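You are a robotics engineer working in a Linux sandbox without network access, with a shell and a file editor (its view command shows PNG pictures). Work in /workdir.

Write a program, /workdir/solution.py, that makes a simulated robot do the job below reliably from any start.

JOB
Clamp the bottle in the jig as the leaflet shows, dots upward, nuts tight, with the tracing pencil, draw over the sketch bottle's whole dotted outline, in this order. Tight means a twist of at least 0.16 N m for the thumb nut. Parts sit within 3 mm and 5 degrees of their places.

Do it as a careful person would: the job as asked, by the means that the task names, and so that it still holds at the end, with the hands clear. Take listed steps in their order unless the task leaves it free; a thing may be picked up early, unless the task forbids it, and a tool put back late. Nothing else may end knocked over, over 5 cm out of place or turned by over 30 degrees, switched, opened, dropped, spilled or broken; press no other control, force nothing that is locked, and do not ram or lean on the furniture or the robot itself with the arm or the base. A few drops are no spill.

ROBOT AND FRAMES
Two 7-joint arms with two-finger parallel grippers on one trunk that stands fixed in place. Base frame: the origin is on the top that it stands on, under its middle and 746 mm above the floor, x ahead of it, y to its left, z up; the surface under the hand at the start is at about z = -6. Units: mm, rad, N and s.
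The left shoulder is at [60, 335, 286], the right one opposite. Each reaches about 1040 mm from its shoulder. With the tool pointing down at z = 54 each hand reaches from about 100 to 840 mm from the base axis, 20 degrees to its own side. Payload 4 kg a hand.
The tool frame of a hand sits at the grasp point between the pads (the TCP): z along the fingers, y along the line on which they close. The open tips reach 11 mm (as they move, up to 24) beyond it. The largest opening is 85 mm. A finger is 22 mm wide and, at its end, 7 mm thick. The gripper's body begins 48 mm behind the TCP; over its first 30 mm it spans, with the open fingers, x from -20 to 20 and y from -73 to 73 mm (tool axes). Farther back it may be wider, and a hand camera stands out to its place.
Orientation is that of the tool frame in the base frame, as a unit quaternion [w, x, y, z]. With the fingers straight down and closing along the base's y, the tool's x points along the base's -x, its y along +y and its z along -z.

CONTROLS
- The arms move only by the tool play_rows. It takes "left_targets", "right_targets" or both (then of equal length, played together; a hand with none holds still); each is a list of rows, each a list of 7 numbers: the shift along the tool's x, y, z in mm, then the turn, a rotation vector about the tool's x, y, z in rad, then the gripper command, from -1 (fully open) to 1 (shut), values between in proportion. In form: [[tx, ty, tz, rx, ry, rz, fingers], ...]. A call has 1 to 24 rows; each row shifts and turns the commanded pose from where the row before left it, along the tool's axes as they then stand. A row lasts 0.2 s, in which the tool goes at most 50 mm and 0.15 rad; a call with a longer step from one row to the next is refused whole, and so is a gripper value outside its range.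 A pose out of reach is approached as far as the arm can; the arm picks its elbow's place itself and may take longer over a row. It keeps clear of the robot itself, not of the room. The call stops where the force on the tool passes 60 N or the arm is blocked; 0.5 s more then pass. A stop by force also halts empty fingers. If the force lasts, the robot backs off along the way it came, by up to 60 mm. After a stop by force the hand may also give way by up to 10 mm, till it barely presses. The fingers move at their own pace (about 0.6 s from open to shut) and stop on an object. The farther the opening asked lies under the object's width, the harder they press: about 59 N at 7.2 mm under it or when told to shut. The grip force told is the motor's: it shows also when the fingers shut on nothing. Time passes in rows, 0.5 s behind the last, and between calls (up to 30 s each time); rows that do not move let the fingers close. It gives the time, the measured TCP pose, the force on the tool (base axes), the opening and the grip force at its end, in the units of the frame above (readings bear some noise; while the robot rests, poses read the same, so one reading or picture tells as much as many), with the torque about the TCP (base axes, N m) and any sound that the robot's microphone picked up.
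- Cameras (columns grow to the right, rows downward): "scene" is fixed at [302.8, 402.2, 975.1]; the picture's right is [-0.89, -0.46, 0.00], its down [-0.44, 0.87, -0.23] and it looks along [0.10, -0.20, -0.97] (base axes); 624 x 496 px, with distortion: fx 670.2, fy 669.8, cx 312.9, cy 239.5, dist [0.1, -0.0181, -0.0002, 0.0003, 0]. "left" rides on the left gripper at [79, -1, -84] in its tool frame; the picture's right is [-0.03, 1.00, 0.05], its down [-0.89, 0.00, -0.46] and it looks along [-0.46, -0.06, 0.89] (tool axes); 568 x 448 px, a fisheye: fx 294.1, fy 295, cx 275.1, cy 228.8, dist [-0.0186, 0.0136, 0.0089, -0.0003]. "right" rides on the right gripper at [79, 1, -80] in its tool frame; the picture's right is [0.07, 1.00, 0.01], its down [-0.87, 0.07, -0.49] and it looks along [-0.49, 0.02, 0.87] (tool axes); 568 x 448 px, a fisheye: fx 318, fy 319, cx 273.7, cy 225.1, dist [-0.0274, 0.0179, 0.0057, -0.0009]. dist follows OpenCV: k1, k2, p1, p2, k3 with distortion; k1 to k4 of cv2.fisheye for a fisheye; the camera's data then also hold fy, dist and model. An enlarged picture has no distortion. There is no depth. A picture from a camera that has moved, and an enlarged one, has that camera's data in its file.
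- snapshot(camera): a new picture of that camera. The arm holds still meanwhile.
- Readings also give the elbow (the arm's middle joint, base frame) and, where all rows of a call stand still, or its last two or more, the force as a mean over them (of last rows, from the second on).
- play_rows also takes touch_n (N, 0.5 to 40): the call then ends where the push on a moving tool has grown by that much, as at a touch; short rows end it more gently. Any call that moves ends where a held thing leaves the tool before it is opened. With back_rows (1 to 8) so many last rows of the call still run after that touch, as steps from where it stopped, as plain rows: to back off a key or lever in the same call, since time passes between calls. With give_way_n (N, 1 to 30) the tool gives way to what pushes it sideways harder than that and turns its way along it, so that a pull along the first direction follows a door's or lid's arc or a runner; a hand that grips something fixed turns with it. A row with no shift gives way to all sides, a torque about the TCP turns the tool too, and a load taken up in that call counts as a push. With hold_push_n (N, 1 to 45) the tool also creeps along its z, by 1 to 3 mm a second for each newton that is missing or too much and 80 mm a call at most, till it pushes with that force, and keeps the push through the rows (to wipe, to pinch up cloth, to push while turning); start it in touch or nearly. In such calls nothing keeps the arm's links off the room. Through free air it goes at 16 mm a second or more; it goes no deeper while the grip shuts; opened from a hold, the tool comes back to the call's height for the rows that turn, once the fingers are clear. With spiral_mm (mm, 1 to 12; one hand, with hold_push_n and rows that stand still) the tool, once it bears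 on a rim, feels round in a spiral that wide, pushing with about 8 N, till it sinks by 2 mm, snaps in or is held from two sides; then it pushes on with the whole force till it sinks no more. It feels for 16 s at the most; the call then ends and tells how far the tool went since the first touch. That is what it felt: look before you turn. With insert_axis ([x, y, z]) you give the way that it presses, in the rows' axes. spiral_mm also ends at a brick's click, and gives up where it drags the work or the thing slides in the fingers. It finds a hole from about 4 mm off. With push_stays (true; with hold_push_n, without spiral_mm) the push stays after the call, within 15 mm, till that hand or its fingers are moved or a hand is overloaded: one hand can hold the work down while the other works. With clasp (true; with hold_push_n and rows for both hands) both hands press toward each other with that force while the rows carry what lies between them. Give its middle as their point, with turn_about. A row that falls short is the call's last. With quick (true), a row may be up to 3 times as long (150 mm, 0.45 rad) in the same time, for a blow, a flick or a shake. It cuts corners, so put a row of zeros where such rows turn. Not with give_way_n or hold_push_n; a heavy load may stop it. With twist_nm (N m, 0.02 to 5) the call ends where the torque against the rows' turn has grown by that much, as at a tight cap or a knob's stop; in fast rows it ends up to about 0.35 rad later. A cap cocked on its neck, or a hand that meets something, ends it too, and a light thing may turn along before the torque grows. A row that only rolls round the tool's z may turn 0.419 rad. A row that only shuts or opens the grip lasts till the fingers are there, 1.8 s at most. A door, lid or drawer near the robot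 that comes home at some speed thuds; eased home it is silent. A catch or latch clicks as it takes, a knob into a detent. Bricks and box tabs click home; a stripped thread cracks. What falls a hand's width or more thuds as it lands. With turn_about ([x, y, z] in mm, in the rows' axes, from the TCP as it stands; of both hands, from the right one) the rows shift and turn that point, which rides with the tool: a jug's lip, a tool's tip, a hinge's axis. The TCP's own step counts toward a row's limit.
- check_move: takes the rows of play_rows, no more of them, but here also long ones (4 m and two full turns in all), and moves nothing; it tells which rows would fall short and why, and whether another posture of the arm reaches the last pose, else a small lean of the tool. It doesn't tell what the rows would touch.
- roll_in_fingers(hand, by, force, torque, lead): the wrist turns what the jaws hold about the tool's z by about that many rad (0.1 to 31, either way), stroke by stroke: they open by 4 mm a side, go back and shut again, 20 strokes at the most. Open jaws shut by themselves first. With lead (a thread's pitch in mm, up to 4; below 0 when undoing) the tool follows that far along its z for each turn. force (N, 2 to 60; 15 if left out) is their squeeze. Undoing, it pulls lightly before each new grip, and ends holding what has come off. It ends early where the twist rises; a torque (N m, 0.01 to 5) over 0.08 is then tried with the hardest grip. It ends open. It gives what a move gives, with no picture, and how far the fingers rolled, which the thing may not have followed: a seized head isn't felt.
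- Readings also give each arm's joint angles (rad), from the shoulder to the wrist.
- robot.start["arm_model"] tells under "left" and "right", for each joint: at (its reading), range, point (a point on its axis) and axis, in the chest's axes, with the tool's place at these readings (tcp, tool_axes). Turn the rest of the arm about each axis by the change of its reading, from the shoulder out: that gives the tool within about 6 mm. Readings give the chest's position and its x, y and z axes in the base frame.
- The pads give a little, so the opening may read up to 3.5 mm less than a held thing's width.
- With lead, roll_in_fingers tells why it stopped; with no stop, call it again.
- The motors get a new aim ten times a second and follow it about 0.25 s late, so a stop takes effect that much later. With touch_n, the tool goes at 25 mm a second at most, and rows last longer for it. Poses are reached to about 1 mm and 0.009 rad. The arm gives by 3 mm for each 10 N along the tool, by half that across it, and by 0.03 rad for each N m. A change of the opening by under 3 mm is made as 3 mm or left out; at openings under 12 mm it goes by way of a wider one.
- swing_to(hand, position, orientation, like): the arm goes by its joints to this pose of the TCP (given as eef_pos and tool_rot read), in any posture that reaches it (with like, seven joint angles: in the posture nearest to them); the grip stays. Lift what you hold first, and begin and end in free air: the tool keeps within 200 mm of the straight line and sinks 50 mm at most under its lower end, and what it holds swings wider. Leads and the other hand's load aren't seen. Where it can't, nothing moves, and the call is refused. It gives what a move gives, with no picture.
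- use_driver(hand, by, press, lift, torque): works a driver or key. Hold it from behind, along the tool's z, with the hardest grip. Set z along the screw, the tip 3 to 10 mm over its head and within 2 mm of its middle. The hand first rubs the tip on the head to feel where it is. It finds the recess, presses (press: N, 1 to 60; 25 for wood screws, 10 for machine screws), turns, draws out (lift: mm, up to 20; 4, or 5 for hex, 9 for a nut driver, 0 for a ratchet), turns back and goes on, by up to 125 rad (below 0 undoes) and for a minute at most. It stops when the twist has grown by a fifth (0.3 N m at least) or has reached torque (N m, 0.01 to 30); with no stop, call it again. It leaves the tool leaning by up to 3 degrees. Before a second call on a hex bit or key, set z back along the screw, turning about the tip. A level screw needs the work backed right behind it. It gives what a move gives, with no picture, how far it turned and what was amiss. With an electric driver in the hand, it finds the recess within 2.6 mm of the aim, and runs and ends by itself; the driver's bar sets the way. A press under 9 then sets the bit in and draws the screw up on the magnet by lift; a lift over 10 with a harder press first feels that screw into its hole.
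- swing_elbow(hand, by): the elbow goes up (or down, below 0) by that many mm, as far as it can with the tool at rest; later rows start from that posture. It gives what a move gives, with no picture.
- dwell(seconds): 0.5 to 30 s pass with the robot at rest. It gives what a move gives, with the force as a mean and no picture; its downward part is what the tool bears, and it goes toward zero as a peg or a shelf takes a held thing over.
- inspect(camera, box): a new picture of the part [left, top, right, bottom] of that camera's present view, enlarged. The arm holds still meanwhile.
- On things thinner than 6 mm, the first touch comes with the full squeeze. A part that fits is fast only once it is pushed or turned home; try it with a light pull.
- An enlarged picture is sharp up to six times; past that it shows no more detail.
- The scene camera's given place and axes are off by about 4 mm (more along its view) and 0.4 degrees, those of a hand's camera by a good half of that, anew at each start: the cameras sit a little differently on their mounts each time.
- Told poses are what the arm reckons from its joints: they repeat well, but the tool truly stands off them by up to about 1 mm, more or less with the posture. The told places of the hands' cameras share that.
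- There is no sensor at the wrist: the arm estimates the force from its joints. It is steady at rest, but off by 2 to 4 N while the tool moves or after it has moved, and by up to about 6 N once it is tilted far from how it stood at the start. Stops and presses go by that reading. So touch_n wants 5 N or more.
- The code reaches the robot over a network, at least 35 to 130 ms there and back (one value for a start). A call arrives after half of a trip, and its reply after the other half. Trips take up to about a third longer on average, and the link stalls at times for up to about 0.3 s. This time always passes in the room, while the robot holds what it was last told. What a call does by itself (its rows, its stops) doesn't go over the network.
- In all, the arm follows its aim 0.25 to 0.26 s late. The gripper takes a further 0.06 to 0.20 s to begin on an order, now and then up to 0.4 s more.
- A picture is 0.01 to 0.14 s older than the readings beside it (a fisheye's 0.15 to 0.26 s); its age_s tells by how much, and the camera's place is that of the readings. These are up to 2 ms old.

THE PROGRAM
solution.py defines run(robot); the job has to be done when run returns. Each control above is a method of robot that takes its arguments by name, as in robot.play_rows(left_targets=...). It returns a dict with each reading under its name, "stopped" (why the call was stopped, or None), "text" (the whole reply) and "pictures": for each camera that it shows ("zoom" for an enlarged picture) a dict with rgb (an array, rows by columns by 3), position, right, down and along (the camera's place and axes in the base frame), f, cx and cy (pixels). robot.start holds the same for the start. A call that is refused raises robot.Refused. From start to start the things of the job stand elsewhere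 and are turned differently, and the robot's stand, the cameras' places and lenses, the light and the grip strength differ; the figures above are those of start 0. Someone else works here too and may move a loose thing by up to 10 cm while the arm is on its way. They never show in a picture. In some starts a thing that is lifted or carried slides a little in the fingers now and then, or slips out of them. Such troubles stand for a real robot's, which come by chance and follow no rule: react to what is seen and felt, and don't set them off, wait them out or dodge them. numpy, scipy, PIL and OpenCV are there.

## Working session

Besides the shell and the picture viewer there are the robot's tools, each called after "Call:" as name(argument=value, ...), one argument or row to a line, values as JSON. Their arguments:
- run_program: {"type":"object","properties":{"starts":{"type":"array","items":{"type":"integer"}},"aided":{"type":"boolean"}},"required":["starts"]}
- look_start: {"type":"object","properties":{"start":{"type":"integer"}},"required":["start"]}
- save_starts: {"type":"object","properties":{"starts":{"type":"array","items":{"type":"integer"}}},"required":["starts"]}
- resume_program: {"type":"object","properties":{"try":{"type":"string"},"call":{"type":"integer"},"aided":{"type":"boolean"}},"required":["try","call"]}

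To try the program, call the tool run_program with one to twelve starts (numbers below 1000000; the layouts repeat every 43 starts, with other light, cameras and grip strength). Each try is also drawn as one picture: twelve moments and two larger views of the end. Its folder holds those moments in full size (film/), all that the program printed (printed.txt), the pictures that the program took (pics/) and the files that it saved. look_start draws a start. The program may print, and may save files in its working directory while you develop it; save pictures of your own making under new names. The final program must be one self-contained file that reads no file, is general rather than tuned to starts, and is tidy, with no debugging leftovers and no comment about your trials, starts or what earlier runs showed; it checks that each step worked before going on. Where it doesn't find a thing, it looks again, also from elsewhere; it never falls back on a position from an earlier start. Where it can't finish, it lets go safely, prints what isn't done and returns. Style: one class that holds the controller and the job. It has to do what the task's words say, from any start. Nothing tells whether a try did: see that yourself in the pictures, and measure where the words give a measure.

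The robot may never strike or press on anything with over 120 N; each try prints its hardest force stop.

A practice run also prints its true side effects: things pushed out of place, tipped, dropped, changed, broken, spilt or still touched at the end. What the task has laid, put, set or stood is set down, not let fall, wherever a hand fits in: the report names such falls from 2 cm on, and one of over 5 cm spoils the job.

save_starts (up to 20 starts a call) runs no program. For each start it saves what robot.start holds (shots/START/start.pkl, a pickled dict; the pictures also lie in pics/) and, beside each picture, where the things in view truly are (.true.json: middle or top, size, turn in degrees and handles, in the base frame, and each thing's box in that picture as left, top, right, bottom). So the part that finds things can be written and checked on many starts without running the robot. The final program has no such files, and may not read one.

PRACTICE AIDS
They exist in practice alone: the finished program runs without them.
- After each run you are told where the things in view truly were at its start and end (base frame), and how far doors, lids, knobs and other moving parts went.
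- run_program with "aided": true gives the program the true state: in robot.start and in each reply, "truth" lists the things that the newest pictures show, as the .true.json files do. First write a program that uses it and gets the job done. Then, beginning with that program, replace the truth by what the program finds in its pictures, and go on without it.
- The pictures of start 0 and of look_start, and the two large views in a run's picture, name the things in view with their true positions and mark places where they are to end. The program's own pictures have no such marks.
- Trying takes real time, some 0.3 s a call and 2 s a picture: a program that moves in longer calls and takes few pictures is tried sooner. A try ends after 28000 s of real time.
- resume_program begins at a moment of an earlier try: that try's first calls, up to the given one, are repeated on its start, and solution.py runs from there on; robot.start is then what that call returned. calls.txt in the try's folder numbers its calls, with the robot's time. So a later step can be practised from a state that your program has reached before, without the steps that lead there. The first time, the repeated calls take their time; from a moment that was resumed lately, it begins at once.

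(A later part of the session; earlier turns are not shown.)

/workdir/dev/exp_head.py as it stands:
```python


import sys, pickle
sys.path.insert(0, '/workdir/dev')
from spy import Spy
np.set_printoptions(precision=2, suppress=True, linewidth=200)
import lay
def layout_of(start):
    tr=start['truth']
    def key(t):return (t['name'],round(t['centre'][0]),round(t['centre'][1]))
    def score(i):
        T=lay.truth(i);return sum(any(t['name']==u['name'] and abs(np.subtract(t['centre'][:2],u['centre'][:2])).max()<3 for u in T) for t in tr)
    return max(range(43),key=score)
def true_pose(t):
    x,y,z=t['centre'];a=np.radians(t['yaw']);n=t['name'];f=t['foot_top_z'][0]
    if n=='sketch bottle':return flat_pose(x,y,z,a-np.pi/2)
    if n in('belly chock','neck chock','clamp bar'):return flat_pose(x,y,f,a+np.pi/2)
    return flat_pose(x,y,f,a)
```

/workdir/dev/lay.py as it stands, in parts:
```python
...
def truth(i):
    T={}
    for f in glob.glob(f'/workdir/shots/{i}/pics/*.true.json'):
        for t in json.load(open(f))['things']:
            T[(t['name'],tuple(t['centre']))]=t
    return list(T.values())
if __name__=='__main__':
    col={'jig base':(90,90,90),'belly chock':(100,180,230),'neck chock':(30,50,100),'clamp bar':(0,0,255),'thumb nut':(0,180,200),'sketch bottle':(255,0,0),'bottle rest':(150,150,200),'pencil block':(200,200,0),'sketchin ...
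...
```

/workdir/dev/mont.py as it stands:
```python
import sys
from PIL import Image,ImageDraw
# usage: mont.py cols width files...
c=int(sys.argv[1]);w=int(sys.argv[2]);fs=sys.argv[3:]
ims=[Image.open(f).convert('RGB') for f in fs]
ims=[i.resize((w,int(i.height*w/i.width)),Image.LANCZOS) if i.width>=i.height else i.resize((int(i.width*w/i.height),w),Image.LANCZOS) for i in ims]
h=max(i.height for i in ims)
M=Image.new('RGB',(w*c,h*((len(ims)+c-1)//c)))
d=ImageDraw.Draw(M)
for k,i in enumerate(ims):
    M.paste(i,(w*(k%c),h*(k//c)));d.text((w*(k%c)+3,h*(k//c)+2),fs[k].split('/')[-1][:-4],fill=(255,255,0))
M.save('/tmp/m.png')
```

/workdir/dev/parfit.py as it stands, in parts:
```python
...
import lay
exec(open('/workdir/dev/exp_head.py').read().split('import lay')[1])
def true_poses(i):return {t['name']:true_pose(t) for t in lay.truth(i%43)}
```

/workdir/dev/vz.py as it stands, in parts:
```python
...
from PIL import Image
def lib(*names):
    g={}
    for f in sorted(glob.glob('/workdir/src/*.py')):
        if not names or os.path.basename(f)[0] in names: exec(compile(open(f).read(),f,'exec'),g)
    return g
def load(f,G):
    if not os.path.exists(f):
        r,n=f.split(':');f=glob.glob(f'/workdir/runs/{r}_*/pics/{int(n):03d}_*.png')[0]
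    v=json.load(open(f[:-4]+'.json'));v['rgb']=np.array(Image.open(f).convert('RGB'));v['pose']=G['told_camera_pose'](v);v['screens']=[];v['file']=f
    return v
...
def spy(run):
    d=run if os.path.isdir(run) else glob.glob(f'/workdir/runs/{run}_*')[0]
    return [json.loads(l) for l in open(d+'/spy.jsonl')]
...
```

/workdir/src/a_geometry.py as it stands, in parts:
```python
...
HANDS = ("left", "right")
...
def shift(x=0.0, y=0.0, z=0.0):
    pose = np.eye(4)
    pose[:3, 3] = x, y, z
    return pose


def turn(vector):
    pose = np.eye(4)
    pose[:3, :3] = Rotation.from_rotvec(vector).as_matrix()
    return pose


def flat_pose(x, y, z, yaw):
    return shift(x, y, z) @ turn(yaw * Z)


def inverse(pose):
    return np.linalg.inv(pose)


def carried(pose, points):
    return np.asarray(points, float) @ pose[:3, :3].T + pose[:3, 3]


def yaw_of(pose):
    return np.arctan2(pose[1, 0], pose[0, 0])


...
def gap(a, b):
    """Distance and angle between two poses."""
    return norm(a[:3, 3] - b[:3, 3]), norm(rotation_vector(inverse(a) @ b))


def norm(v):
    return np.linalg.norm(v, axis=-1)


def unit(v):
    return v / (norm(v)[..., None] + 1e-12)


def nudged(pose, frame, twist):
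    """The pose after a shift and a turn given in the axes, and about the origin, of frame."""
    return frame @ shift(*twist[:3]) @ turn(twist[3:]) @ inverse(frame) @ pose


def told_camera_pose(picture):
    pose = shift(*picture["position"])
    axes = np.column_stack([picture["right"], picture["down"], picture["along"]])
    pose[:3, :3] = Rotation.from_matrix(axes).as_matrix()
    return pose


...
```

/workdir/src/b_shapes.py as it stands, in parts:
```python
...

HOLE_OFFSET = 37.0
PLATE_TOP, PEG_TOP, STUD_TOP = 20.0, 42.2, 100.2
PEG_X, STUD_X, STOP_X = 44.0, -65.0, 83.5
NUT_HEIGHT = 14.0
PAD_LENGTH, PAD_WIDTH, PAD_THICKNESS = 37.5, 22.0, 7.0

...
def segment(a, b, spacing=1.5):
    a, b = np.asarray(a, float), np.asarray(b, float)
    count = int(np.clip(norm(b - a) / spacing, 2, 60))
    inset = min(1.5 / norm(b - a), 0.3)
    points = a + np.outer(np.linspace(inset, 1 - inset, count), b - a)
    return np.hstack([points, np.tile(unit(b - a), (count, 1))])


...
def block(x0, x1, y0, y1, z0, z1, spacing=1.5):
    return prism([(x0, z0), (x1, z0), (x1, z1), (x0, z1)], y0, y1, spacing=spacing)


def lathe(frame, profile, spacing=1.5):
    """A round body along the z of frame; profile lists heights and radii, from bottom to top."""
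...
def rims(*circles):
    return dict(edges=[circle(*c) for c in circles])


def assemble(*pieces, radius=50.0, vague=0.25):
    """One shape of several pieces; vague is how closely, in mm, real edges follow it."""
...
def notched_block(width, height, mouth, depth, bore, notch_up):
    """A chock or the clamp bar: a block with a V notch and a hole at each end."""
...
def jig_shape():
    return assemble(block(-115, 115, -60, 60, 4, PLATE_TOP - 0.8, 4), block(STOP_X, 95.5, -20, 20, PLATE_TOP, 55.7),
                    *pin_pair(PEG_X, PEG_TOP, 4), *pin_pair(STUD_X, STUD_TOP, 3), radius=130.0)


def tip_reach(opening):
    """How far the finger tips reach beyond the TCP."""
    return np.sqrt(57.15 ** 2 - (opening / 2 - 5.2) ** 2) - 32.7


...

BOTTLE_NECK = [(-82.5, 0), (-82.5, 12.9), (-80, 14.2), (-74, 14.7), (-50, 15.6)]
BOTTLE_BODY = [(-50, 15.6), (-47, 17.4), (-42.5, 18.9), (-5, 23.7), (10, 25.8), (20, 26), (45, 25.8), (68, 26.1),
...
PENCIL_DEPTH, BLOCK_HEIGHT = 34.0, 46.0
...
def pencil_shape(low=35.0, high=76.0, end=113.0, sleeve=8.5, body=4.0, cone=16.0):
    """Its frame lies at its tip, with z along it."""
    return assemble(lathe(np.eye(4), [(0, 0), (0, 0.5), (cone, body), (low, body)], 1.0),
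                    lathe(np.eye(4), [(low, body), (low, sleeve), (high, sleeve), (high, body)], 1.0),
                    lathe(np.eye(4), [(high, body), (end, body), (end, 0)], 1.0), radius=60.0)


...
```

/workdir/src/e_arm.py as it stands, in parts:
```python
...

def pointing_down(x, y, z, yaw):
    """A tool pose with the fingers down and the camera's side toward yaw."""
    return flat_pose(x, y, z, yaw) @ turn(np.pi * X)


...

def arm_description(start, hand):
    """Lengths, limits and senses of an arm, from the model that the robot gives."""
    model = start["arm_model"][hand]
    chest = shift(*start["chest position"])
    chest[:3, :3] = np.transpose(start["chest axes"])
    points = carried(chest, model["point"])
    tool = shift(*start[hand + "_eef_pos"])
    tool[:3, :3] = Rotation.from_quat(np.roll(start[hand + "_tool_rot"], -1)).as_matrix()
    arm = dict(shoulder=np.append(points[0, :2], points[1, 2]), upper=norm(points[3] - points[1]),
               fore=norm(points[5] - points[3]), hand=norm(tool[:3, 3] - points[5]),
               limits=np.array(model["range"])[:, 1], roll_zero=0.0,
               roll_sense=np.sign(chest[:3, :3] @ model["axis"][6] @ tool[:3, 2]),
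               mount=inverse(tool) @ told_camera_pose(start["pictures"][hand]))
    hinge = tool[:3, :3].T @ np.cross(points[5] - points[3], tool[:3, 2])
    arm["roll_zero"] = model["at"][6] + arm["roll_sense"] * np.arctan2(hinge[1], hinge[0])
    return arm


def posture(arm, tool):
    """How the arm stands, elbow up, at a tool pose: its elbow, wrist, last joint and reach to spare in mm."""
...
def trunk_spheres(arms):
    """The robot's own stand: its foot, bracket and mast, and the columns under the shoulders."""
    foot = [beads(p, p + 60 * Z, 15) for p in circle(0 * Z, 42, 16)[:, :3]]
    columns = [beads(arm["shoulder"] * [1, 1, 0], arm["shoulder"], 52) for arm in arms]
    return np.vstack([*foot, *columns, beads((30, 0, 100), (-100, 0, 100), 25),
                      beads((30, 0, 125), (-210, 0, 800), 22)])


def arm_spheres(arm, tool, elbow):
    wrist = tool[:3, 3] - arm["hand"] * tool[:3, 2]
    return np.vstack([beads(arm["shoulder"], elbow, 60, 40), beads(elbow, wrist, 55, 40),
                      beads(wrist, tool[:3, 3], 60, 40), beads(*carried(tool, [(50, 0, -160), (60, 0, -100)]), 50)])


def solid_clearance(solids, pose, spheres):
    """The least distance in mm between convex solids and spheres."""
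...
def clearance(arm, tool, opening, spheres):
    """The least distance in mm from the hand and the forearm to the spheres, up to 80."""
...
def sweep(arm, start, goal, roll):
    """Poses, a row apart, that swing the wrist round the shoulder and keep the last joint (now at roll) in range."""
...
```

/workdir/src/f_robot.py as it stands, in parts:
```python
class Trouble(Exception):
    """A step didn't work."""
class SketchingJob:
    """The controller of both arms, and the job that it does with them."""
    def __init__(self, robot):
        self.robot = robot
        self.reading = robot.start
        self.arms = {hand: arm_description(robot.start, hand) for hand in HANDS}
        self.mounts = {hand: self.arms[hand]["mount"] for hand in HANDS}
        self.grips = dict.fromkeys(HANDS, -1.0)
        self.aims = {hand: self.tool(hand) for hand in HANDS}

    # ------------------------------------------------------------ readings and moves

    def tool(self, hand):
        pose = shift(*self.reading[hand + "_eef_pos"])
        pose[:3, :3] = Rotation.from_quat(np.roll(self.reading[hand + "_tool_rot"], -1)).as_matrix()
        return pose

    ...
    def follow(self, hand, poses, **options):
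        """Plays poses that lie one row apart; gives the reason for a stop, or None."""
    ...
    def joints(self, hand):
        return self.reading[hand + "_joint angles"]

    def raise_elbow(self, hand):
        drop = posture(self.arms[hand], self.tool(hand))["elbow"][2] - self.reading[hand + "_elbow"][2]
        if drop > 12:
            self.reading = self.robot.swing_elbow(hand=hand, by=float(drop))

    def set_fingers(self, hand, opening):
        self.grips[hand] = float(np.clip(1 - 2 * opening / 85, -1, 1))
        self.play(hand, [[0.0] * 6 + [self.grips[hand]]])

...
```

View /tmp/m.png

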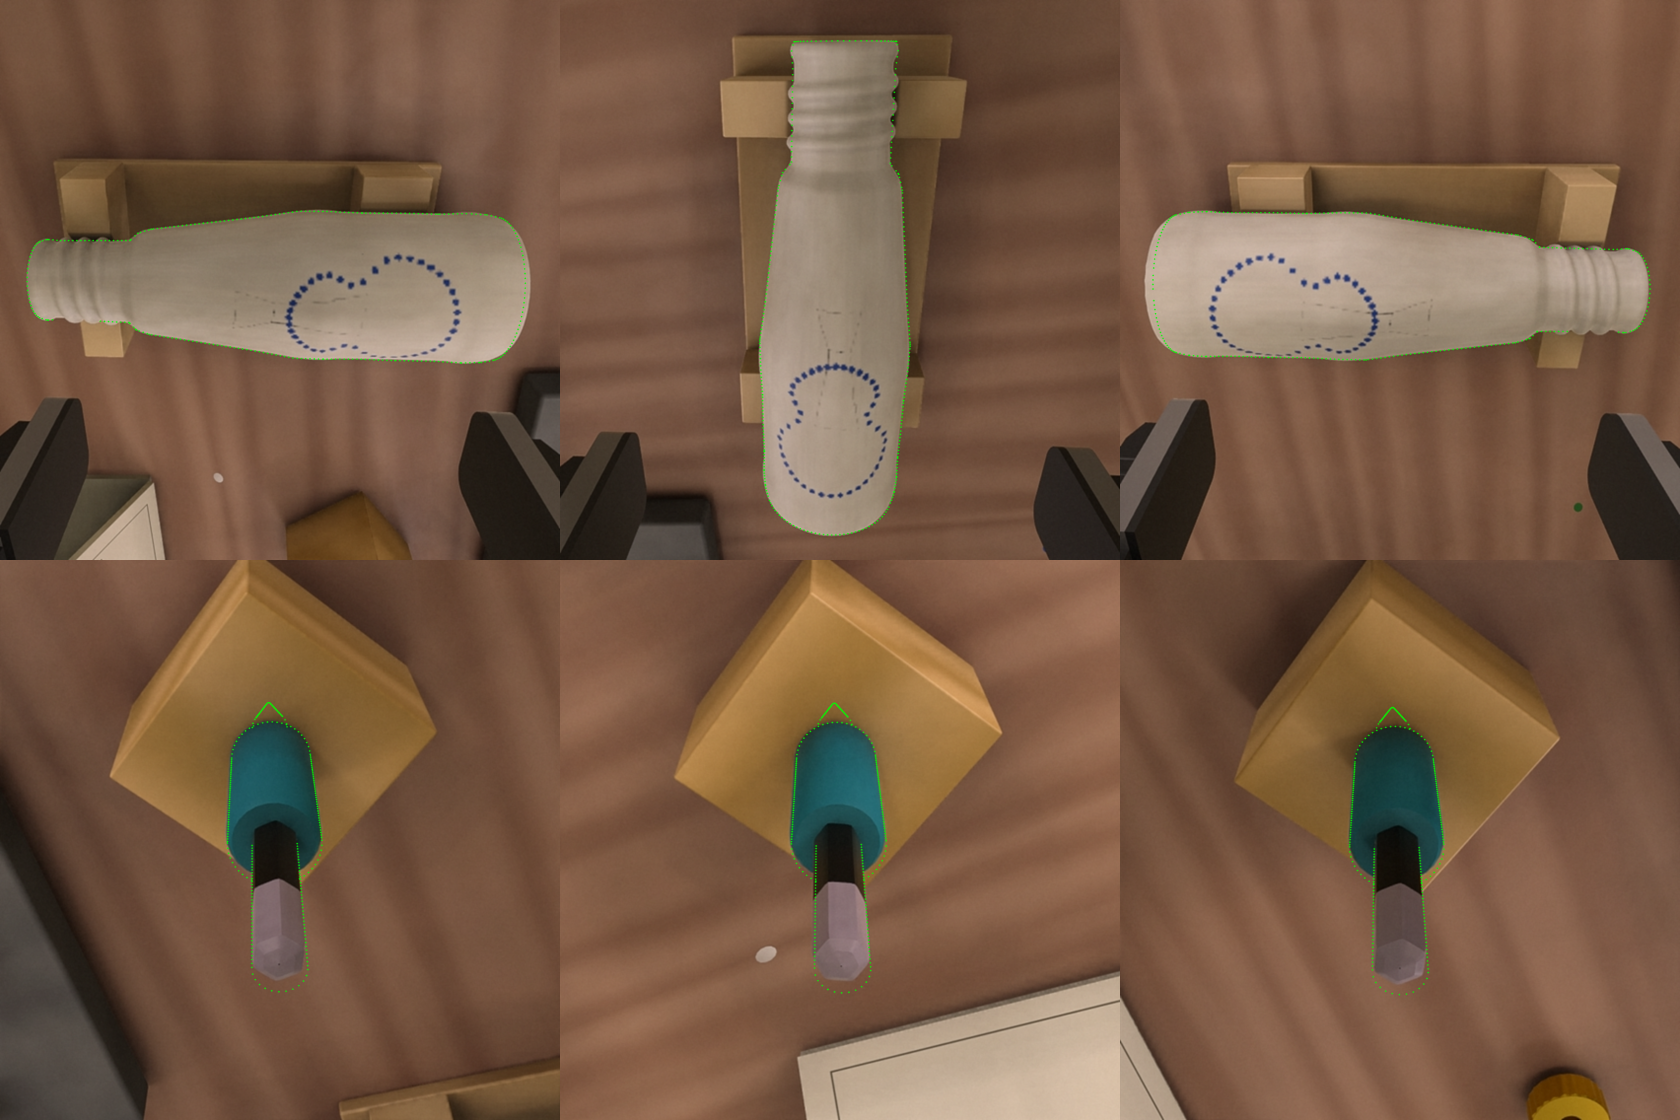

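```bash
cd /workdir; python3 - <<'E'
s=open('src/b_shapes.py').read()
a=s.index('BOTTLE_NECK =')
s=s[:a]+'''def pencil_shape(low=34.5, high=73.0, end=110.5, sleeve=8.4, body=3.8, cone=16.0):
    """Its frame lies at its tip, with z along it."""
    return assemble(lathe(np.eye(4), [(0, 0), (0, 0.5), (cone, body), (low, body)], 1.0),
                    lathe(np.eye(4), [(low, body), (low, sleeve), (high, sleeve)], 1.0), rims((high * Z, sleeve, 50)),
                    lathe(np.eye(4), [(high, body), (end, body), (113, 0)], 1.0), radius=60.0)


def rest_shape():
    """The bottle's rest, in the frame of the bottle that lies in it."""
    return assemble(block(-84, 66, -36, 36, -BOTTLE_IN_REST, -33), block(-76, -58, -36, 36, -33, -5),
                    block(36, 60, -36, 36, -33, -12))


def leaflet_shape():
    """The most room that the leaflet and its prop take; the frame lies at the middle of its foot, y pointing back."""
    slices = [segment((x, 0, 0), (x, 145, 290), 5) for x in np.linspace(-232, 232, 20)]
    slices += [segment((x, 145, 290), (x, 215, 0), 5) for x in (-232, 0, 232)]
    return assemble(dict(edges=[*slices, segment((-232, 145, 290), (232, 145, 290), 5)]))


def gripped(shape, width, tips, spins=2, offsets=(0,), rolls=(0,)):
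    """A shape with the ways to take it: its width between the pads, and the height of the finger tips on it.

    A grip is a tool pose in the shape's frame with a cost, which is least for a plain one.
    """
    grips = []
    for lean, roll, along, spin in itertools.product((0, 0.15, -0.15, 0.3, -0.3, 0.45, -0.45), rolls, offsets, range(spins)):
        pose = (turn(roll * X) @ flat_pose(along, 0, tips + 0.4 * PAD_WIDTH * abs(lean), 2 * np.pi * spin / spins)
                @ turn(lean * Y) @ pointing_down(0, 0, tip_reach(width), 0))
        grips.append((40 * np.hypot(lean, roll) + 0.25 * abs(along - offsets[0]), pose))
    return dict(shape, width=width, grips=sorted(grips, key=lambda grip: grip[0]))


def nut_shape():
    return assemble(lathe(np.eye(4), [(4, 11.8), (NUT_HEIGHT, 11.8)]),
                    rims((NUT_HEIGHT * Z, 11.6, 70), (4 * Z, 11.7, 50), (NUT_HEIGHT * Z, 3.8, 40)), radius=12.0)


SHAPES = {
    JIG: jig_shape(),
    BELLY_CHOCK: gripped(notched_block(24, 30, 26.8, 21.7, 8.7, True), 24, 4, offsets=(0, -16, 16)),
    NECK_CHOCK: gripped(notched_block(22, 40, 21.5, 18, 6.8, True), 22, 13, offsets=(0, -16, 16)),
    BAR: gripped(notched_block(22, 24, 21.5, 17, 7.0, False), 22, 15, offsets=(0, -16, 16)),
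    BOTTLE: gripped(assemble(*[lathe(turn(np.pi / 2 * Y), part) for part in (BOTTLE_NECK, BOTTLE_BODY)],
                             radius=85.0, vague=0.4), 52, -15, offsets=(12, 0), rolls=(0, -0.2, 0.2, -0.4, 0.4)),
    PENCIL: gripped(pencil_shape(), 17, 47, spins=16),
    **dict.fromkeys(NUTS, gripped(nut_shape(), 24, 3.5, spins=16)),
    PENCIL_BLOCK: assemble(block(-25, 25, -25, 25, 0, BLOCK_HEIGHT), radius=35.0),
    REST: rest_shape(),
    LEAFLET: leaflet_shape(),
}
'''
s=s.replace('''HOLE_OFFSET = 37.0
''','''JIG, BELLY_CHOCK, NECK_CHOCK, BAR = "jig base", "belly chock", "neck chock", "clamp bar"
BOTTLE, REST, PENCIL, PENCIL_BLOCK = "sketch bottle", "bottle rest", "tracing pencil", "pencil block"
NUTS, LEAFLET = ("first thumb nut", "second thumb nut"), "leaflet"

HOLE_OFFSET = 37.0
''').replace('''NUT_HEIGHT = 14.0
''','''NUT_HEIGHT, BLOCK_HEIGHT, PENCIL_IN_BLOCK, BOTTLE_IN_REST = 14.0, 46.0, 12.0, 38.5
BOTTLE_IN_JIG, BAR_IN_JIG = 60.5, 61.5
# The bottle's frame lies on its axis, with x toward its bottom and z toward the dots.
BOTTLE_NECK = [(-82.7, 0), (-82.7, 14.1), (-80.7, 14.8), (-76, 14.4), (-50, 14.9)]
BOTTLE_BODY = [(-50, 14.9), (-47, 17.7), (-42.5, 19.1), (-5, 23.9), (10, 26.2), (20, 26.2), (32, 25.9), (58, 25.9),
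               (68, 26.2), (74, 25.9), (78.5, 24.5), (81.5, 19), (82, 14), (82, 0)]
''')
open('src/b_shapes.py','w').write(s)
e=open('src/e_arm.py').read()
a=e.index('def pointing_down');b=e.index('def arm_description')
mv=e[a:b];e=e[:a]+e[b:]
e+='''

def within_reach(arm, tool, spare=15.0):
    """The tool pose, drawn in toward the shoulder if it lies too far out."""
    line = posture(arm, tool)["wrist"] - arm["shoulder"]
    radius = np.sqrt(max((arm["upper"] + arm["fore"] - spare) ** 2 - line[2] ** 2, 0))
    return shift(*unit(line[:2]) * min(0, radius - norm(line[:2]))) @ tool


def at_radius(arm, tool, radius):
    """The tool pose with its wrist at that distance from the shoulder's axis."""
    line = (posture(arm, tool)["wrist"] - arm["shoulder"])[:2]
    return shift(*unit(line) * (radius - norm(line))) @ tool


def at_height(pose, z):
    return shift(z=z - pose[2, 3]) @ pose
'''
open('src/e_arm.py','w').write(e)
g=open('src/a_geometry.py').read().replace('def inverse(',mv+'def inverse(');open('src/a_geometry.py','w').write(g)
f=open('src/f_robot.py').read()
f=f.replace('''        self.aims = {hand: self.tool(hand) for hand in HANDS}
''','''        self.aims = {hand: self.tool(hand) for hand in HANDS}
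        self.trunk = trunk_spheres(self.arms.values())
        self.table = -6.0
        self.poses = {}
        self.held = {}
        self.homes = {}
''')
open('src/f_robot.py','w').write(f)
E
cat > src/g_plan.py <<'E'

    # ------------------------------------------------------------ planning and travel

    def kit_spheres(self, without=()):
        """Points on all things that stand on the table, as spheres."""
        points = [carried(pose, SHAPES[name]["skin"]) for name, pose in self.poses.items() if name not in without]
        radii = [8.0 if name == LEAFLET else 0.5 for name in self.poses if name not in without]
        return np.vstack([self.trunk, *[np.column_stack([p, np.full(len(p), r)]) for p, r in zip(points, radii)]])

    def other_arm(self, hand):
        other = HANDS[hand == "left"]
        return arm_spheres(self.arms[other], self.tool(other), self.reading[other + "_elbow"])

    def wall_room(self, stand):
        """How far, in mm, the wrist and a high elbow keep from the wall behind the leaflet and from what hangs on it."""
        if LEAFLET not in self.poses:
            return np.inf
        wrist, elbow = carried(inverse(self.poses[LEAFLET]), [stand["wrist"], stand["elbow"]])
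        return min(80 - wrist[1], max(90 - elbow[1], 570 - elbow[2], elbow[0]))

    def margin(self, hand, tool, opening, spheres):
        """How comfortable a tool pose is: below 0 it can't be taken, and 30 is as good as any."""
        arm = self.arms[hand]
        stand = posture(arm, tool)
        margin = min(30, stand["spare"] - 4, 80 * (arm["limits"][6] - 0.08 - abs(stand["roll"])), self.wall_room(stand))
        return margin if margin < 0 else min(margin, 4 * clearance(arm, tool, opening, spheres) - 2)

    def approach_margin(self, hand, tool, opening, spheres, rise):
        """The least margin on the way straight down to a tool pose from rise mm above it."""
        margin = np.inf
        for height in (0, rise / 3, rise):
            margin = min(margin, self.margin(hand, shift(z=height) @ tool, opening, spheres))
            if margin < 0:
                break
        return margin

    def route(self, hand, goal):
        """The roomiest of a few ways up, round and down to a goal, as legs of poses, and its clearance."""
        arm, start = self.arms[hand], self.aims[hand]
        spheres = np.vstack([self.kit_spheres(), self.other_arm(hand)])
        name, in_hand = self.held.get(hand, (None, None))
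        hang = carried(in_hand, SHAPES[name]["skin"])[:, 2].max() if name else 25

        def room(tool):
            load = solid_clearance(SHAPES[name]["solids"], tool @ in_hand, spheres) if name else np.inf
            stand = posture(arm, tool)
            return min(clearance(arm, tool, self.opening(hand), spheres), load, 25 + self.wall_room(stand),
                       10 * stand["spare"], 500 * (arm["limits"][6] - abs(stand["roll"])))

        best, low = ([], -np.inf), self.table + 155 + hang
        for height, radius in itertools.product((low, low + 70, self.table + 320 + hang), (None, 320, 250, 480)):
            stops = [within_reach(arm, at_height(pose, max(height, pose[2, 3]))) for pose in (start, goal)]
            if radius:
                stops[1:1] = [at_radius(arm, pose, radius) for pose in stops]
            rolls = [self.joints(hand)[6]] + [posture(arm, pose)["roll"] for pose in stops[1:]]
            across = [pose for a, b, roll in zip(stops, stops[1:], rolls) for pose in sweep(arm, a, b, roll)]
            least = min(map(room, across[:-1]), default=np.inf)
            if least > best[1]:
                best = self.line(start, stops[0], 45) + across + self.line(stops[-1], goal, 40), least
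            if least > min(22, room(stops[0]) - 2, room(stops[-1]) - 2):
                break
        return best

    def travel(self, hand, goal):
        """Takes the hand through free air to a goal above the table."""
        distance, angle = gap(self.aims[hand], goal)
        poses, room = (self.line(self.aims[hand], goal, 30), np.inf) if distance < 15 and angle < 0.15 else self.route(hand, goal)
        if room < 3:
            raise Trouble(f"there is no clear way for the {hand} hand")
        for first in range(0, len(poses), 12):
            if self.follow(hand, poses[first:first + 12]):
                self.straighten(hand)
                raise Trouble(f"the {hand} hand was stopped on its way")
            self.straighten(hand)
            self.check_hold(hand)

    def straighten(self, hand):
        """Brings an elbow that has swung aside back up, as the plans expect it."""
        drop = posture(self.arms[hand], self.tool(hand))["elbow"] - self.reading[hand + "_elbow"]
        if norm(drop) > 60:
            self.reading = self.robot.swing_elbow(hand=hand, by=float(max(drop[2], 10)))

    def choose_home(self, hand):
        """A waiting place for the hand, away from the work and out of the scene camera's way."""
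        arm, leaflet = self.arms[hand], self.poses[LEAFLET]
        area = carried(leaflet, [(x, y, 20) for x in np.linspace(-420, 440, 16) for y in np.linspace(-420, -10, 8)])
        eye = told_camera_pose(self.robot.start["pictures"]["scene"])[:3, 3]
        rays = unit(area - eye)
        farthest = max(460, *[carried(inverse(leaflet), a["shoulder"])[0] + 40 for a in self.arms.values()])
        now = np.arctan2(*(self.aims[hand][:2, 3] - arm["shoulder"][:2])[::-1])
        options = []
        for azimuth in np.linspace(-2.3, 2.3, 24):
            x, y = arm["shoulder"][:2] + 330 * np.array([np.cos(azimuth), np.sin(azimuth)])
            home = pointing_down(x, y, self.table + 250, azimuth)
            spheres = arm_spheres(arm, home, posture(arm, home)["elbow"])
            screened = (norm(np.cross(rays[:, None], spheres[:, :3] - eye)) < spheres[:, 3]).any(1).mean()
            crowded = np.mean(norm(area[:, :2] - [x, y]) < 240)
            if carried(inverse(leaflet), home[:3, 3])[0] < farthest and clearance(arm, home, 85, self.kit_spheres()) > 40:
                options.append((screened + 2 * crowded + 0.03 * abs(azimuth - now), azimuth, home))
        for _, _, home in sorted(options):
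            if self.wall_room(posture(arm, home)) > 0 and self.route(hand, home)[1] > 15:
                return home
        return self.aims[hand]

    def go_home(self, hand):
        if hand not in self.homes:
            self.homes[hand] = self.choose_home(hand)
        if gap(self.aims[hand], self.homes[hand])[0] > 20:
            self.travel(hand, self.homes[hand])

    def seats(self, name):
        """The poses that a part may take in the jig, and how far above them its way in begins."""
        crosswise = (np.pi / 2, -np.pi / 2)
        if name in NUTS:
            side = HOLE_OFFSET if name == NUTS[0] else -HOLE_OFFSET
            poses, rise = [flat_pose(STUD_X, side, BAR_IN_JIG + 24, a) for a in np.arange(12) * np.pi / 6], 30
        else:
            poses, rise = {
                BELLY_CHOCK: ([flat_pose(PEG_X, 0, PLATE_TOP, a) for a in crosswise], 45),
                NECK_CHOCK: ([flat_pose(STUD_X, 0, PLATE_TOP, a) for a in crosswise], 95),
                BAR: ([flat_pose(STUD_X, 0, BAR_IN_JIG, a) for a in crosswise], 55),
                BOTTLE: ([shift(z=BOTTLE_IN_JIG)], 75),
                PENCIL: ([flat_pose(33, 0, BOTTLE_IN_JIG + 20, a) for a in np.arange(12) * np.pi / 6], 50),
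            }[name]
        return [self.poses[JIG] @ pose for pose in poses], rise

    def work_margin(self, hand, name, tool, rise, spheres):
        """The least margin of the tool while it sets a thing in place, screws it down or draws with it."""
        opening = SHAPES[name]["width"] + 10
        margin = self.approach_margin(hand, tool, opening, spheres, rise)
        if name in NUTS:
            further = [tool @ turn(angle * Z) for angle in (-1.6, -0.8, 0.8, 1.6)]
        elif name == PENCIL:
            further = [nudged(tool, self.poses[JIG], [x, y, 0, 0, 0, 0]) for x in (-28, 28) for y in (-18, 18)]
        else:
            further = []
        if name in NUTS and abs(posture(self.arms[hand], tool)["roll"]) > 1.4:
            return -1.0
        return margin if margin < 0 else min([margin, *[self.margin(hand, pose, opening, spheres) for pose in further]])

    def plan(self, name, pose, places, rise, hands=HANDS):
        """The best way to bring a thing from a pose to one of the places: its merit, hand, grip, gape and place."""
        shape = SHAPES[name]
        around = self.kit_spheres(without=[name, {BOTTLE: REST, PENCIL: PENCIL_BLOCK}.get(name)])
        beside = self.kit_spheres(without=[name, JIG, *self.fitted])
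        best = dict(merit=-np.inf)
        for (cost, grip), hand in itertools.product(shape["grips"], hands):
            cost += 3 * (hand != self.busy)
            if 30 - cost <= best["merit"]:
                continue
            taking, gape = max((self.approach_margin(hand, pose @ grip, shape["width"] + gape, around, 45) * share, gape)
                               for gape, share in ((20, 1.0), (9, 0.6)))
            for place in places:
                if taking < 0 or taking - cost <= best["merit"]:
                    break
                margin = min(taking, self.work_margin(hand, name, place @ grip, rise, beside))
                if margin >= 0 and margin - cost > best["merit"]:
                    best = dict(merit=margin - cost, hand=hand, grip=grip, gape=gape, place=place)
        return best
E
python3 - <<'E'
f=open('/workdir/src/f_robot.py').read()
a=f.index('    def raise_elbow');b=f.index('    def set_fingers');f=f[:a]+f[b:]
f=f.replace("        self.homes = {}\n","        self.homes = {}\n        self.fitted = []\n        self.busy = None\n")
open('/workdir/src/f_robot.py','w').write(f)
E
cat > dev/offplan.py <<'E'
import sys,pickle,time;sys.path.insert(0,'/workdir/dev')
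from vz import *
G=lib();globals().update(G)
np.set_printoptions(precision=2,suppress=True,linewidth=200)
import lay
exec(open('/workdir/dev/exp_head.py').read().split('import lay')[1])
class Fake:
    def __init__(s,i):s.start=pickle.load(open(f'/workdir/shots/{i}/start.pkl','rb'))
def job(i):
    j=SketchingJob(Fake(i));j.reading=dict(j.reading);set_truth(j,lay.truth(i));return j
def put(j,h,T):
    j.aims[h]=T;p=posture(j.arms[h],T);j.reading[h+'_eef_pos']=T[:3,3];j.reading[h+'_tool_rot']=np.roll(Rotation.from_matrix(T[:3,:3]).as_quat(),1)
    j.reading[h+'_elbow']=p['elbow'];j.reading[h+'_joint angles']=[0]*6+[p['roll']]
if __name__=='__main__':
  for i in map(int,sys.argv[1:]) if sys.argv[1:] else range(43):
    t=time.time();j=job(i);out=[]
    for h in HANDS:
        H=j.choose_home(h);out.append('stay' if H is j.aims[h] else '%4.1f'%yaw_of(H));put(j,h,H)
    for n in(BELLY_CHOCK,NECK_CHOCK,BOTTLE,BAR,*NUTS,PENCIL):
        if n not in j.poses:out.append('   ???  ');continue
        p=j.plan(n,j.poses[n],*j.seats(n))
        if 'hand' not in p:out.append('  NONE  ');j.poses[n]=j.seats(n)[0][0]
        else:
            out.append('%s%3.0f/%.1f'%(p['hand'][0].upper() if p['gape']>10 else p['hand'][0],p['merit'],np.arccos(min(1,-p['grip'][2,2]))));j.poses[n]=p['place'];j.busy=p['hand']
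        j.fitted.append(n)
    print('%2d'%i,*out,'%.0fs'%(time.time()-t))
E
cat >> dev/exp_head.py <<'E'
def set_truth(j,T):
    nuts=list(NUTS)
    for t in T:
        n=t['name'];P=true_pose(t)
        if n=='thumb nut':
            if nuts:j.poses[nuts.pop(0)]=P
        elif n=='sketching leaflet':j.poses[LEAFLET]=P@shift(0,-t['size'][1]/2)
        elif n in SHAPES and n!=REST:j.poses[n]=P
    if BOTTLE in j.poses:j.poses[REST]=j.poses[BOTTLE]
    j.table=j.poses[JIG][2,3]
E
python3 - <<'E'
s=open('/workdir/dev/lay.py').read()
s=s.replace("""    return list(T.values())
""","""    for d in glob.glob('/workdir/runs/01[123]_start*'):
        if int(d.split('start')[1])%43==i%43:
            for l in open(d+'/spy.jsonl'):
                for t in json.loads(l).get('r',{}).get('truth') or []:
                    same=[u for u in T.values() if u['name']==t['name']]
                    if not same or t['name']=='thumb nut' and len(same)==1 and same[0]['centre']!=t['centre']:T[(t['name'],tuple(t['centre']))]=t
    return list(T.values())
""",1)
open('/workdir/dev/lay.py','w').write(s)
E
python3 dev/offplan.py
```

```text
Traceback (most recent call last):
  File "/workdir/dev/offplan.py", line 3, in <module>
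    G=lib();globals().update(G)
  File "/workdir/dev/vz.py", line 6, in lib
    if not names or os.path.basename(f)[0] in names: exec(compile(open(f).read(),f,'exec'),g)
                                                          ~~~~~~~^^^^^^^^^^^^^^^^^^^^^^^^^
  File "/workdir/src/g_plan.py", line 4
    def kit_spheres(self, without=()):
IndentationError: unexpected indent
```

```bash
cd /workdir; python3 - <<'E'
s=open('dev/vz.py').read()
a=s.index('def lib(');b=s.index('def load(')
s=s[:a]+'''def lib(*names):
    g={};t=''.join(open(f).read() for f in sorted(glob.glob('/workdir/src/*.py')) if not names or os.path.basename(f)[0] in names)
    f=f'/tmp/lib_{"".join(names)}.py';open(f,'w').write(t);exec(compile(t,f,'exec'),g)
    return g
'''+s[b:]
open('dev/vz.py','w').write(s)
E
python3 dev/offplan.py
```

```text
 0  1.3  0.9 L 27/0.0 L 30/0.0 R 27/0.0 L 27/0.0 L 25/0.0 L 30/0.0 L 30/0.0 0s
 1  2.3 -0.1 R 27/0.0 L 27/0.0 L 29/0.0 R 24/0.0 L 27/0.0 L 30/0.0 L 30/0.0 0s
 2  1.7 -0.3 L 27/0.0 R  9/0.4 L 19/0.2 L 30/0.0 L 30/0.0 L 30/0.0 L 30/0.0 0s
 3  0.5 -2.1 L 23/0.0 R 23/0.0 R 22/0.2 R 30/0.0 R 30/0.0 L 27/0.0 L 18/0.3 1s
 4 -0.7 -1.7 L 27/0.0 R 21/0.1 R 30/0.0 R 28/0.0   NONE   L 27/0.0 R 27/0.0 2s
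 5  1.7 -0.3 L 27/0.0 L 30/0.0 R 27/0.0 L 11/0.3 L 30/0.0 L 30/0.0 R 27/0.0 0s
 6  0.9 stay L 27/0.0 L 30/0.0 L 30/0.0 L 30/0.0 R 27/0.0 R 30/0.0 L 27/0.0 0s
 7  0.7 -2.3 R -9/0.4 R 20/0.1 R 23/0.1 R 30/0.0 R 30/0.0 R 30/0.0 R 20/0.1 1s
 8 -0.9 -2.1 L 25/0.0 R 27/0.0 R 30/0.0 R 30/0.0 R 30/0.0 R 30/0.0 R 30/0.0 0s
 9  2.3  0.1 R 27/0.0 L 27/0.0 L 22/0.2 L 30/0.0 R -3/0.4 R 30/0.0 R 30/0.0 0s
10 -0.9 -1.3 R  2/0.4 R 30/0.0 R 30/0.0 L 11/0.3 R 27/0.0 R 30/0.0 R 30/0.0 1s
11 stay -1.5 L 27/0.0 R 27/0.0 R 24/0.1 R 30/0.0 R 30/0.0 R 30/0.0 R 24/0.1 1s
12  1.3  0.5 L 27/0.0 R 27/0.0 R 30/0.0 L 15/0.3 R 23/0.0 R 30/0.0 L 27/0.0 1s
13  1.7  0.7 R 27/0.0 R 30/0.0 L 27/0.0   NONE   L 30/0.0 L 30/0.0 L 30/0.0 0s
14  1.1  1.3 R 27/0.0 R 30/0.0 R 22/0.2 R 30/0.0 R 30/0.0 R 30/0.0 R 30/0.0 0s
15  2.3 -0.1 L  9/0.4 R 27/0.0 R 30/0.0 L 15/0.3 R 27/0.0 R 18/0.3 R 30/0.0 1s
16  0.7  0.7 R 27/0.0 L 27/0.0 R 13/0.4 R 30/0.0 R 30/0.0 R 30/0.0 R 30/0.0 0sTraceback (most recent call last):
  File "/workdir/dev/offplan.py", line 18, in <module>
    H=j.choose_home(h);out.append('stay' if H is j.aims[h] else '%4.1f'%yaw_of(H));put(j,h,H)
  File "/tmp/lib_.py", line 784, in choose_home
    arm, leaflet = self.arms[hand], self.poses[LEAFLET]
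                                    ~~~~~~~~~~^^^^^^^^^
KeyError: 'leaflet'
```

```bash
cd /workdir; sed -i "s|for f in glob.glob(f'/workdir/shots/{i}/pics/\*.true.json'):|for f in [f for k in range(4) for f in glob.glob(f'/workdir/shots/{i%43+43*k}/pics/*.true.json')]:|" dev/lay.py; python3 dev/offplan.py $(seq 17 42)
```

```text
Traceback (most recent call last):
  File "/workdir/dev/offplan.py", line 18, in <module>
    H=j.choose_home(h);out.append('stay' if H is j.aims[h] else '%4.1f'%yaw_of(H));put(j,h,H)
  File "/tmp/lib_.py", line 784, in choose_home
    arm, leaflet = self.arms[hand], self.poses[LEAFLET]
                                    ~~~~~~~~~~^^^^^^^^^
KeyError: 'leaflet'
```

```bash
cd /workdir; python3 dev/mont.py 4 470 shots/17/pics/*scene.png shots/60/pics/*scene.png shots/32/pics/*scene.png shots/75/pics/*scene.png $(ls runs/012_start17/pics/*_left.png | tail -1) $(ls runs/012_start17/pics/*_right.png | tail -1) shots/32/pics/*left.png shots/32/pics/*right.png; python3 - <<'E'
import sys;sys.path.insert(0,'/workdir/dev')
from lay import *
for i in(17,32):print([(t['name'][:8],t['centre'][:2]) for t in truth(i)])
E
python3 dev/offplan.py $(seq 18 31) $(seq 33 42)
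```

```text
[('jig base', [162.0, 84.0]), ('belly ch', [271.0, -85.0]), ('neck cho', [277.0, 151.0]), ('sketch b', [219.0, 311.0]), ('clamp ba', [64.0, -232.0]), ('thumb nu', [160.0, -71.0]), ('thumb nu', [61.0, -60.0]), ('tracing ', [47.0, 171.0]), ('bottle r', [210.0, 309.0]), ('pencil b', [47.0, 171.0])]
[('jig base', [228.0, -23.0]), ('belly ch', [170.0, 222.0]), ('neck cho', [376.0, 211.0]), ('sketch b', [218.0, -381.0]), ('clamp ba', [26.0, -138.0]), ('thumb nu', [411.0, -93.0]), ('thumb nu', [347.0, -11.0]), ('tracing ', [295.0, -218.0]), ('art brus', [635.0, -639.0]), ('art brus', [638.0, -651.0]), ('acrylic ', [717.0, -462.0]), ('art brus', [616.0, -665.0]), ('art brus', [627.0, -663.0]), ('sketchin', [618.0, -646.0]), ('pencil b', [295.0, -218.0]), ('bottle r', [228.0, -380.0]), ('sketchin', [563.0, -71.0])]
18  1.9  0.9 R 27/0.0 L 27/0.0 L 30/0.0 L 30/0.0 L 30/0.0 L 30/0.0 L 30/0.0 0s
19 -0.9 -1.3 R  9/0.4 R 30/0.0 R 21/0.1 R 20/0.1 R 30/0.0 R 24/0.1 R 18/0.3 1s
20  1.1 -2.3 L 27/0.0 L 30/0.0 L 22/0.2 L 30/0.0 L 30/0.0 L 30/0.0 L 30/0.0 0s
21  1.5 -0.3 R 27/0.0 R 30/0.0 L 27/0.0 L 26/0.0 L 30/0.0 L 30/0.0 L 30/0.0 0s
22 -0.9 -1.7 L 27/0.0 R 23/0.0 R 24/0.1 R 30/0.0 R 17/0.3 R 24/0.1 R 30/0.0 1s
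23  2.1 -0.3 L 27/0.0 R 27/0.0 L 21/0.1 R 21/0.1 R 30/0.0 R 30/0.0 L 27/0.0 1s
24 -0.7 -1.7 L 27/0.0 R 27/0.0 R 30/0.0 R 30/0.0 R 30/0.0 L 15/0.3 R 27/0.0 1s
25 -0.9 -1.5 R 15/0.1 R 28/0.0 R 30/0.0 L 27/0.0 L 30/0.0 L 18/0.0 R 27/0.0 1s
26  0.7 -2.3 L 27/0.0 L 30/0.0 L 16/0.4 R 27/0.0 R 30/0.0 R 30/0.0 R 18/0.3 1s
27 -0.9 -1.9 L 21/0.1 L 30/0.0 R 27/0.0 L 27/0.0 L 18/0.3 L 30/0.0 R 27/0.0 0s
28  1.3  0.7 L 21/0.1 R 27/0.0 R 30/0.0 R 30/0.0 L 19/0.1 L 30/0.0 L 25/0.0 1s
29 stay -0.7 L 27/0.0 L 20/0.1 R 19/0.2 R 30/0.0 R 30/0.0 R 30/0.0 R 30/0.0 0s
30 -0.9 -1.5 L 21/0.1 L 24/0.1 R 27/0.0 L 19/0.1 L 30/0.0 R 21/0.1 R 30/0.0 1s
31  2.3 -0.1 R 27/0.0 R 30/0.0 R 13/0.4 R 30/0.0 R 20/0.1 R 12/0.4 R 30/0.0 2s
33 -0.9 -1.3 R 27/0.0 R 30/0.0 R 30/0.0 R 30/0.0 L 21/0.1 L 30/0.0 R 27/0.0 0s
34  0.9 -0.7 L 27/0.0 L 30/0.0 R 13/0.4 R 30/0.0 R 30/0.0 R 30/0.0 R 24/0.1 1s
35 -0.9 -1.3 R  5/0.4 R 30/0.0 R 30/0.0 L 27/0.0 L 30/0.0 L 30/0.0 R 27/0.0 0s
36  2.3  0.1 L 23/0.0 L 19/0.1 R 27/0.0 R  9/0.1 R 30/0.0 R 16/0.1 R 30/0.0 1s
37  1.5  0.7 R 17/0.1 L 27/0.0 L 30/0.0 L 30/0.0 L 30/0.0 L 30/0.0 L 30/0.0 0s
38 -0.9 -1.5 L 27/0.0 L 24/0.1 R 27/0.0 R 30/0.0 L 27/0.0 R 21/0.1 R 30/0.0 1s
39 -0.7 -1.5 R 27/0.0 L 27/0.0 R 27/0.0 R 30/0.0 L 27/0.0 L 30/0.0 R 27/0.0 2s
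40 -0.7 -1.7 L 27/0.0 L 28/0.0 R 18/0.1 R 30/0.0 R 30/0.0 R 30/0.0 L 27/0.0 1s
41  1.5 -0.3 R 15/0.3 R 30/0.0 L 27/0.0 L 30/0.0 R 27/0.0 L 27/0.0 L 30/0.0 0s
42  0.5 -2.3 L 27/0.0 L 18/0.1 R  7/0.5 R 30/0.0 R 30/0.0 R 30/0.0 R 24/0.1 1s
```

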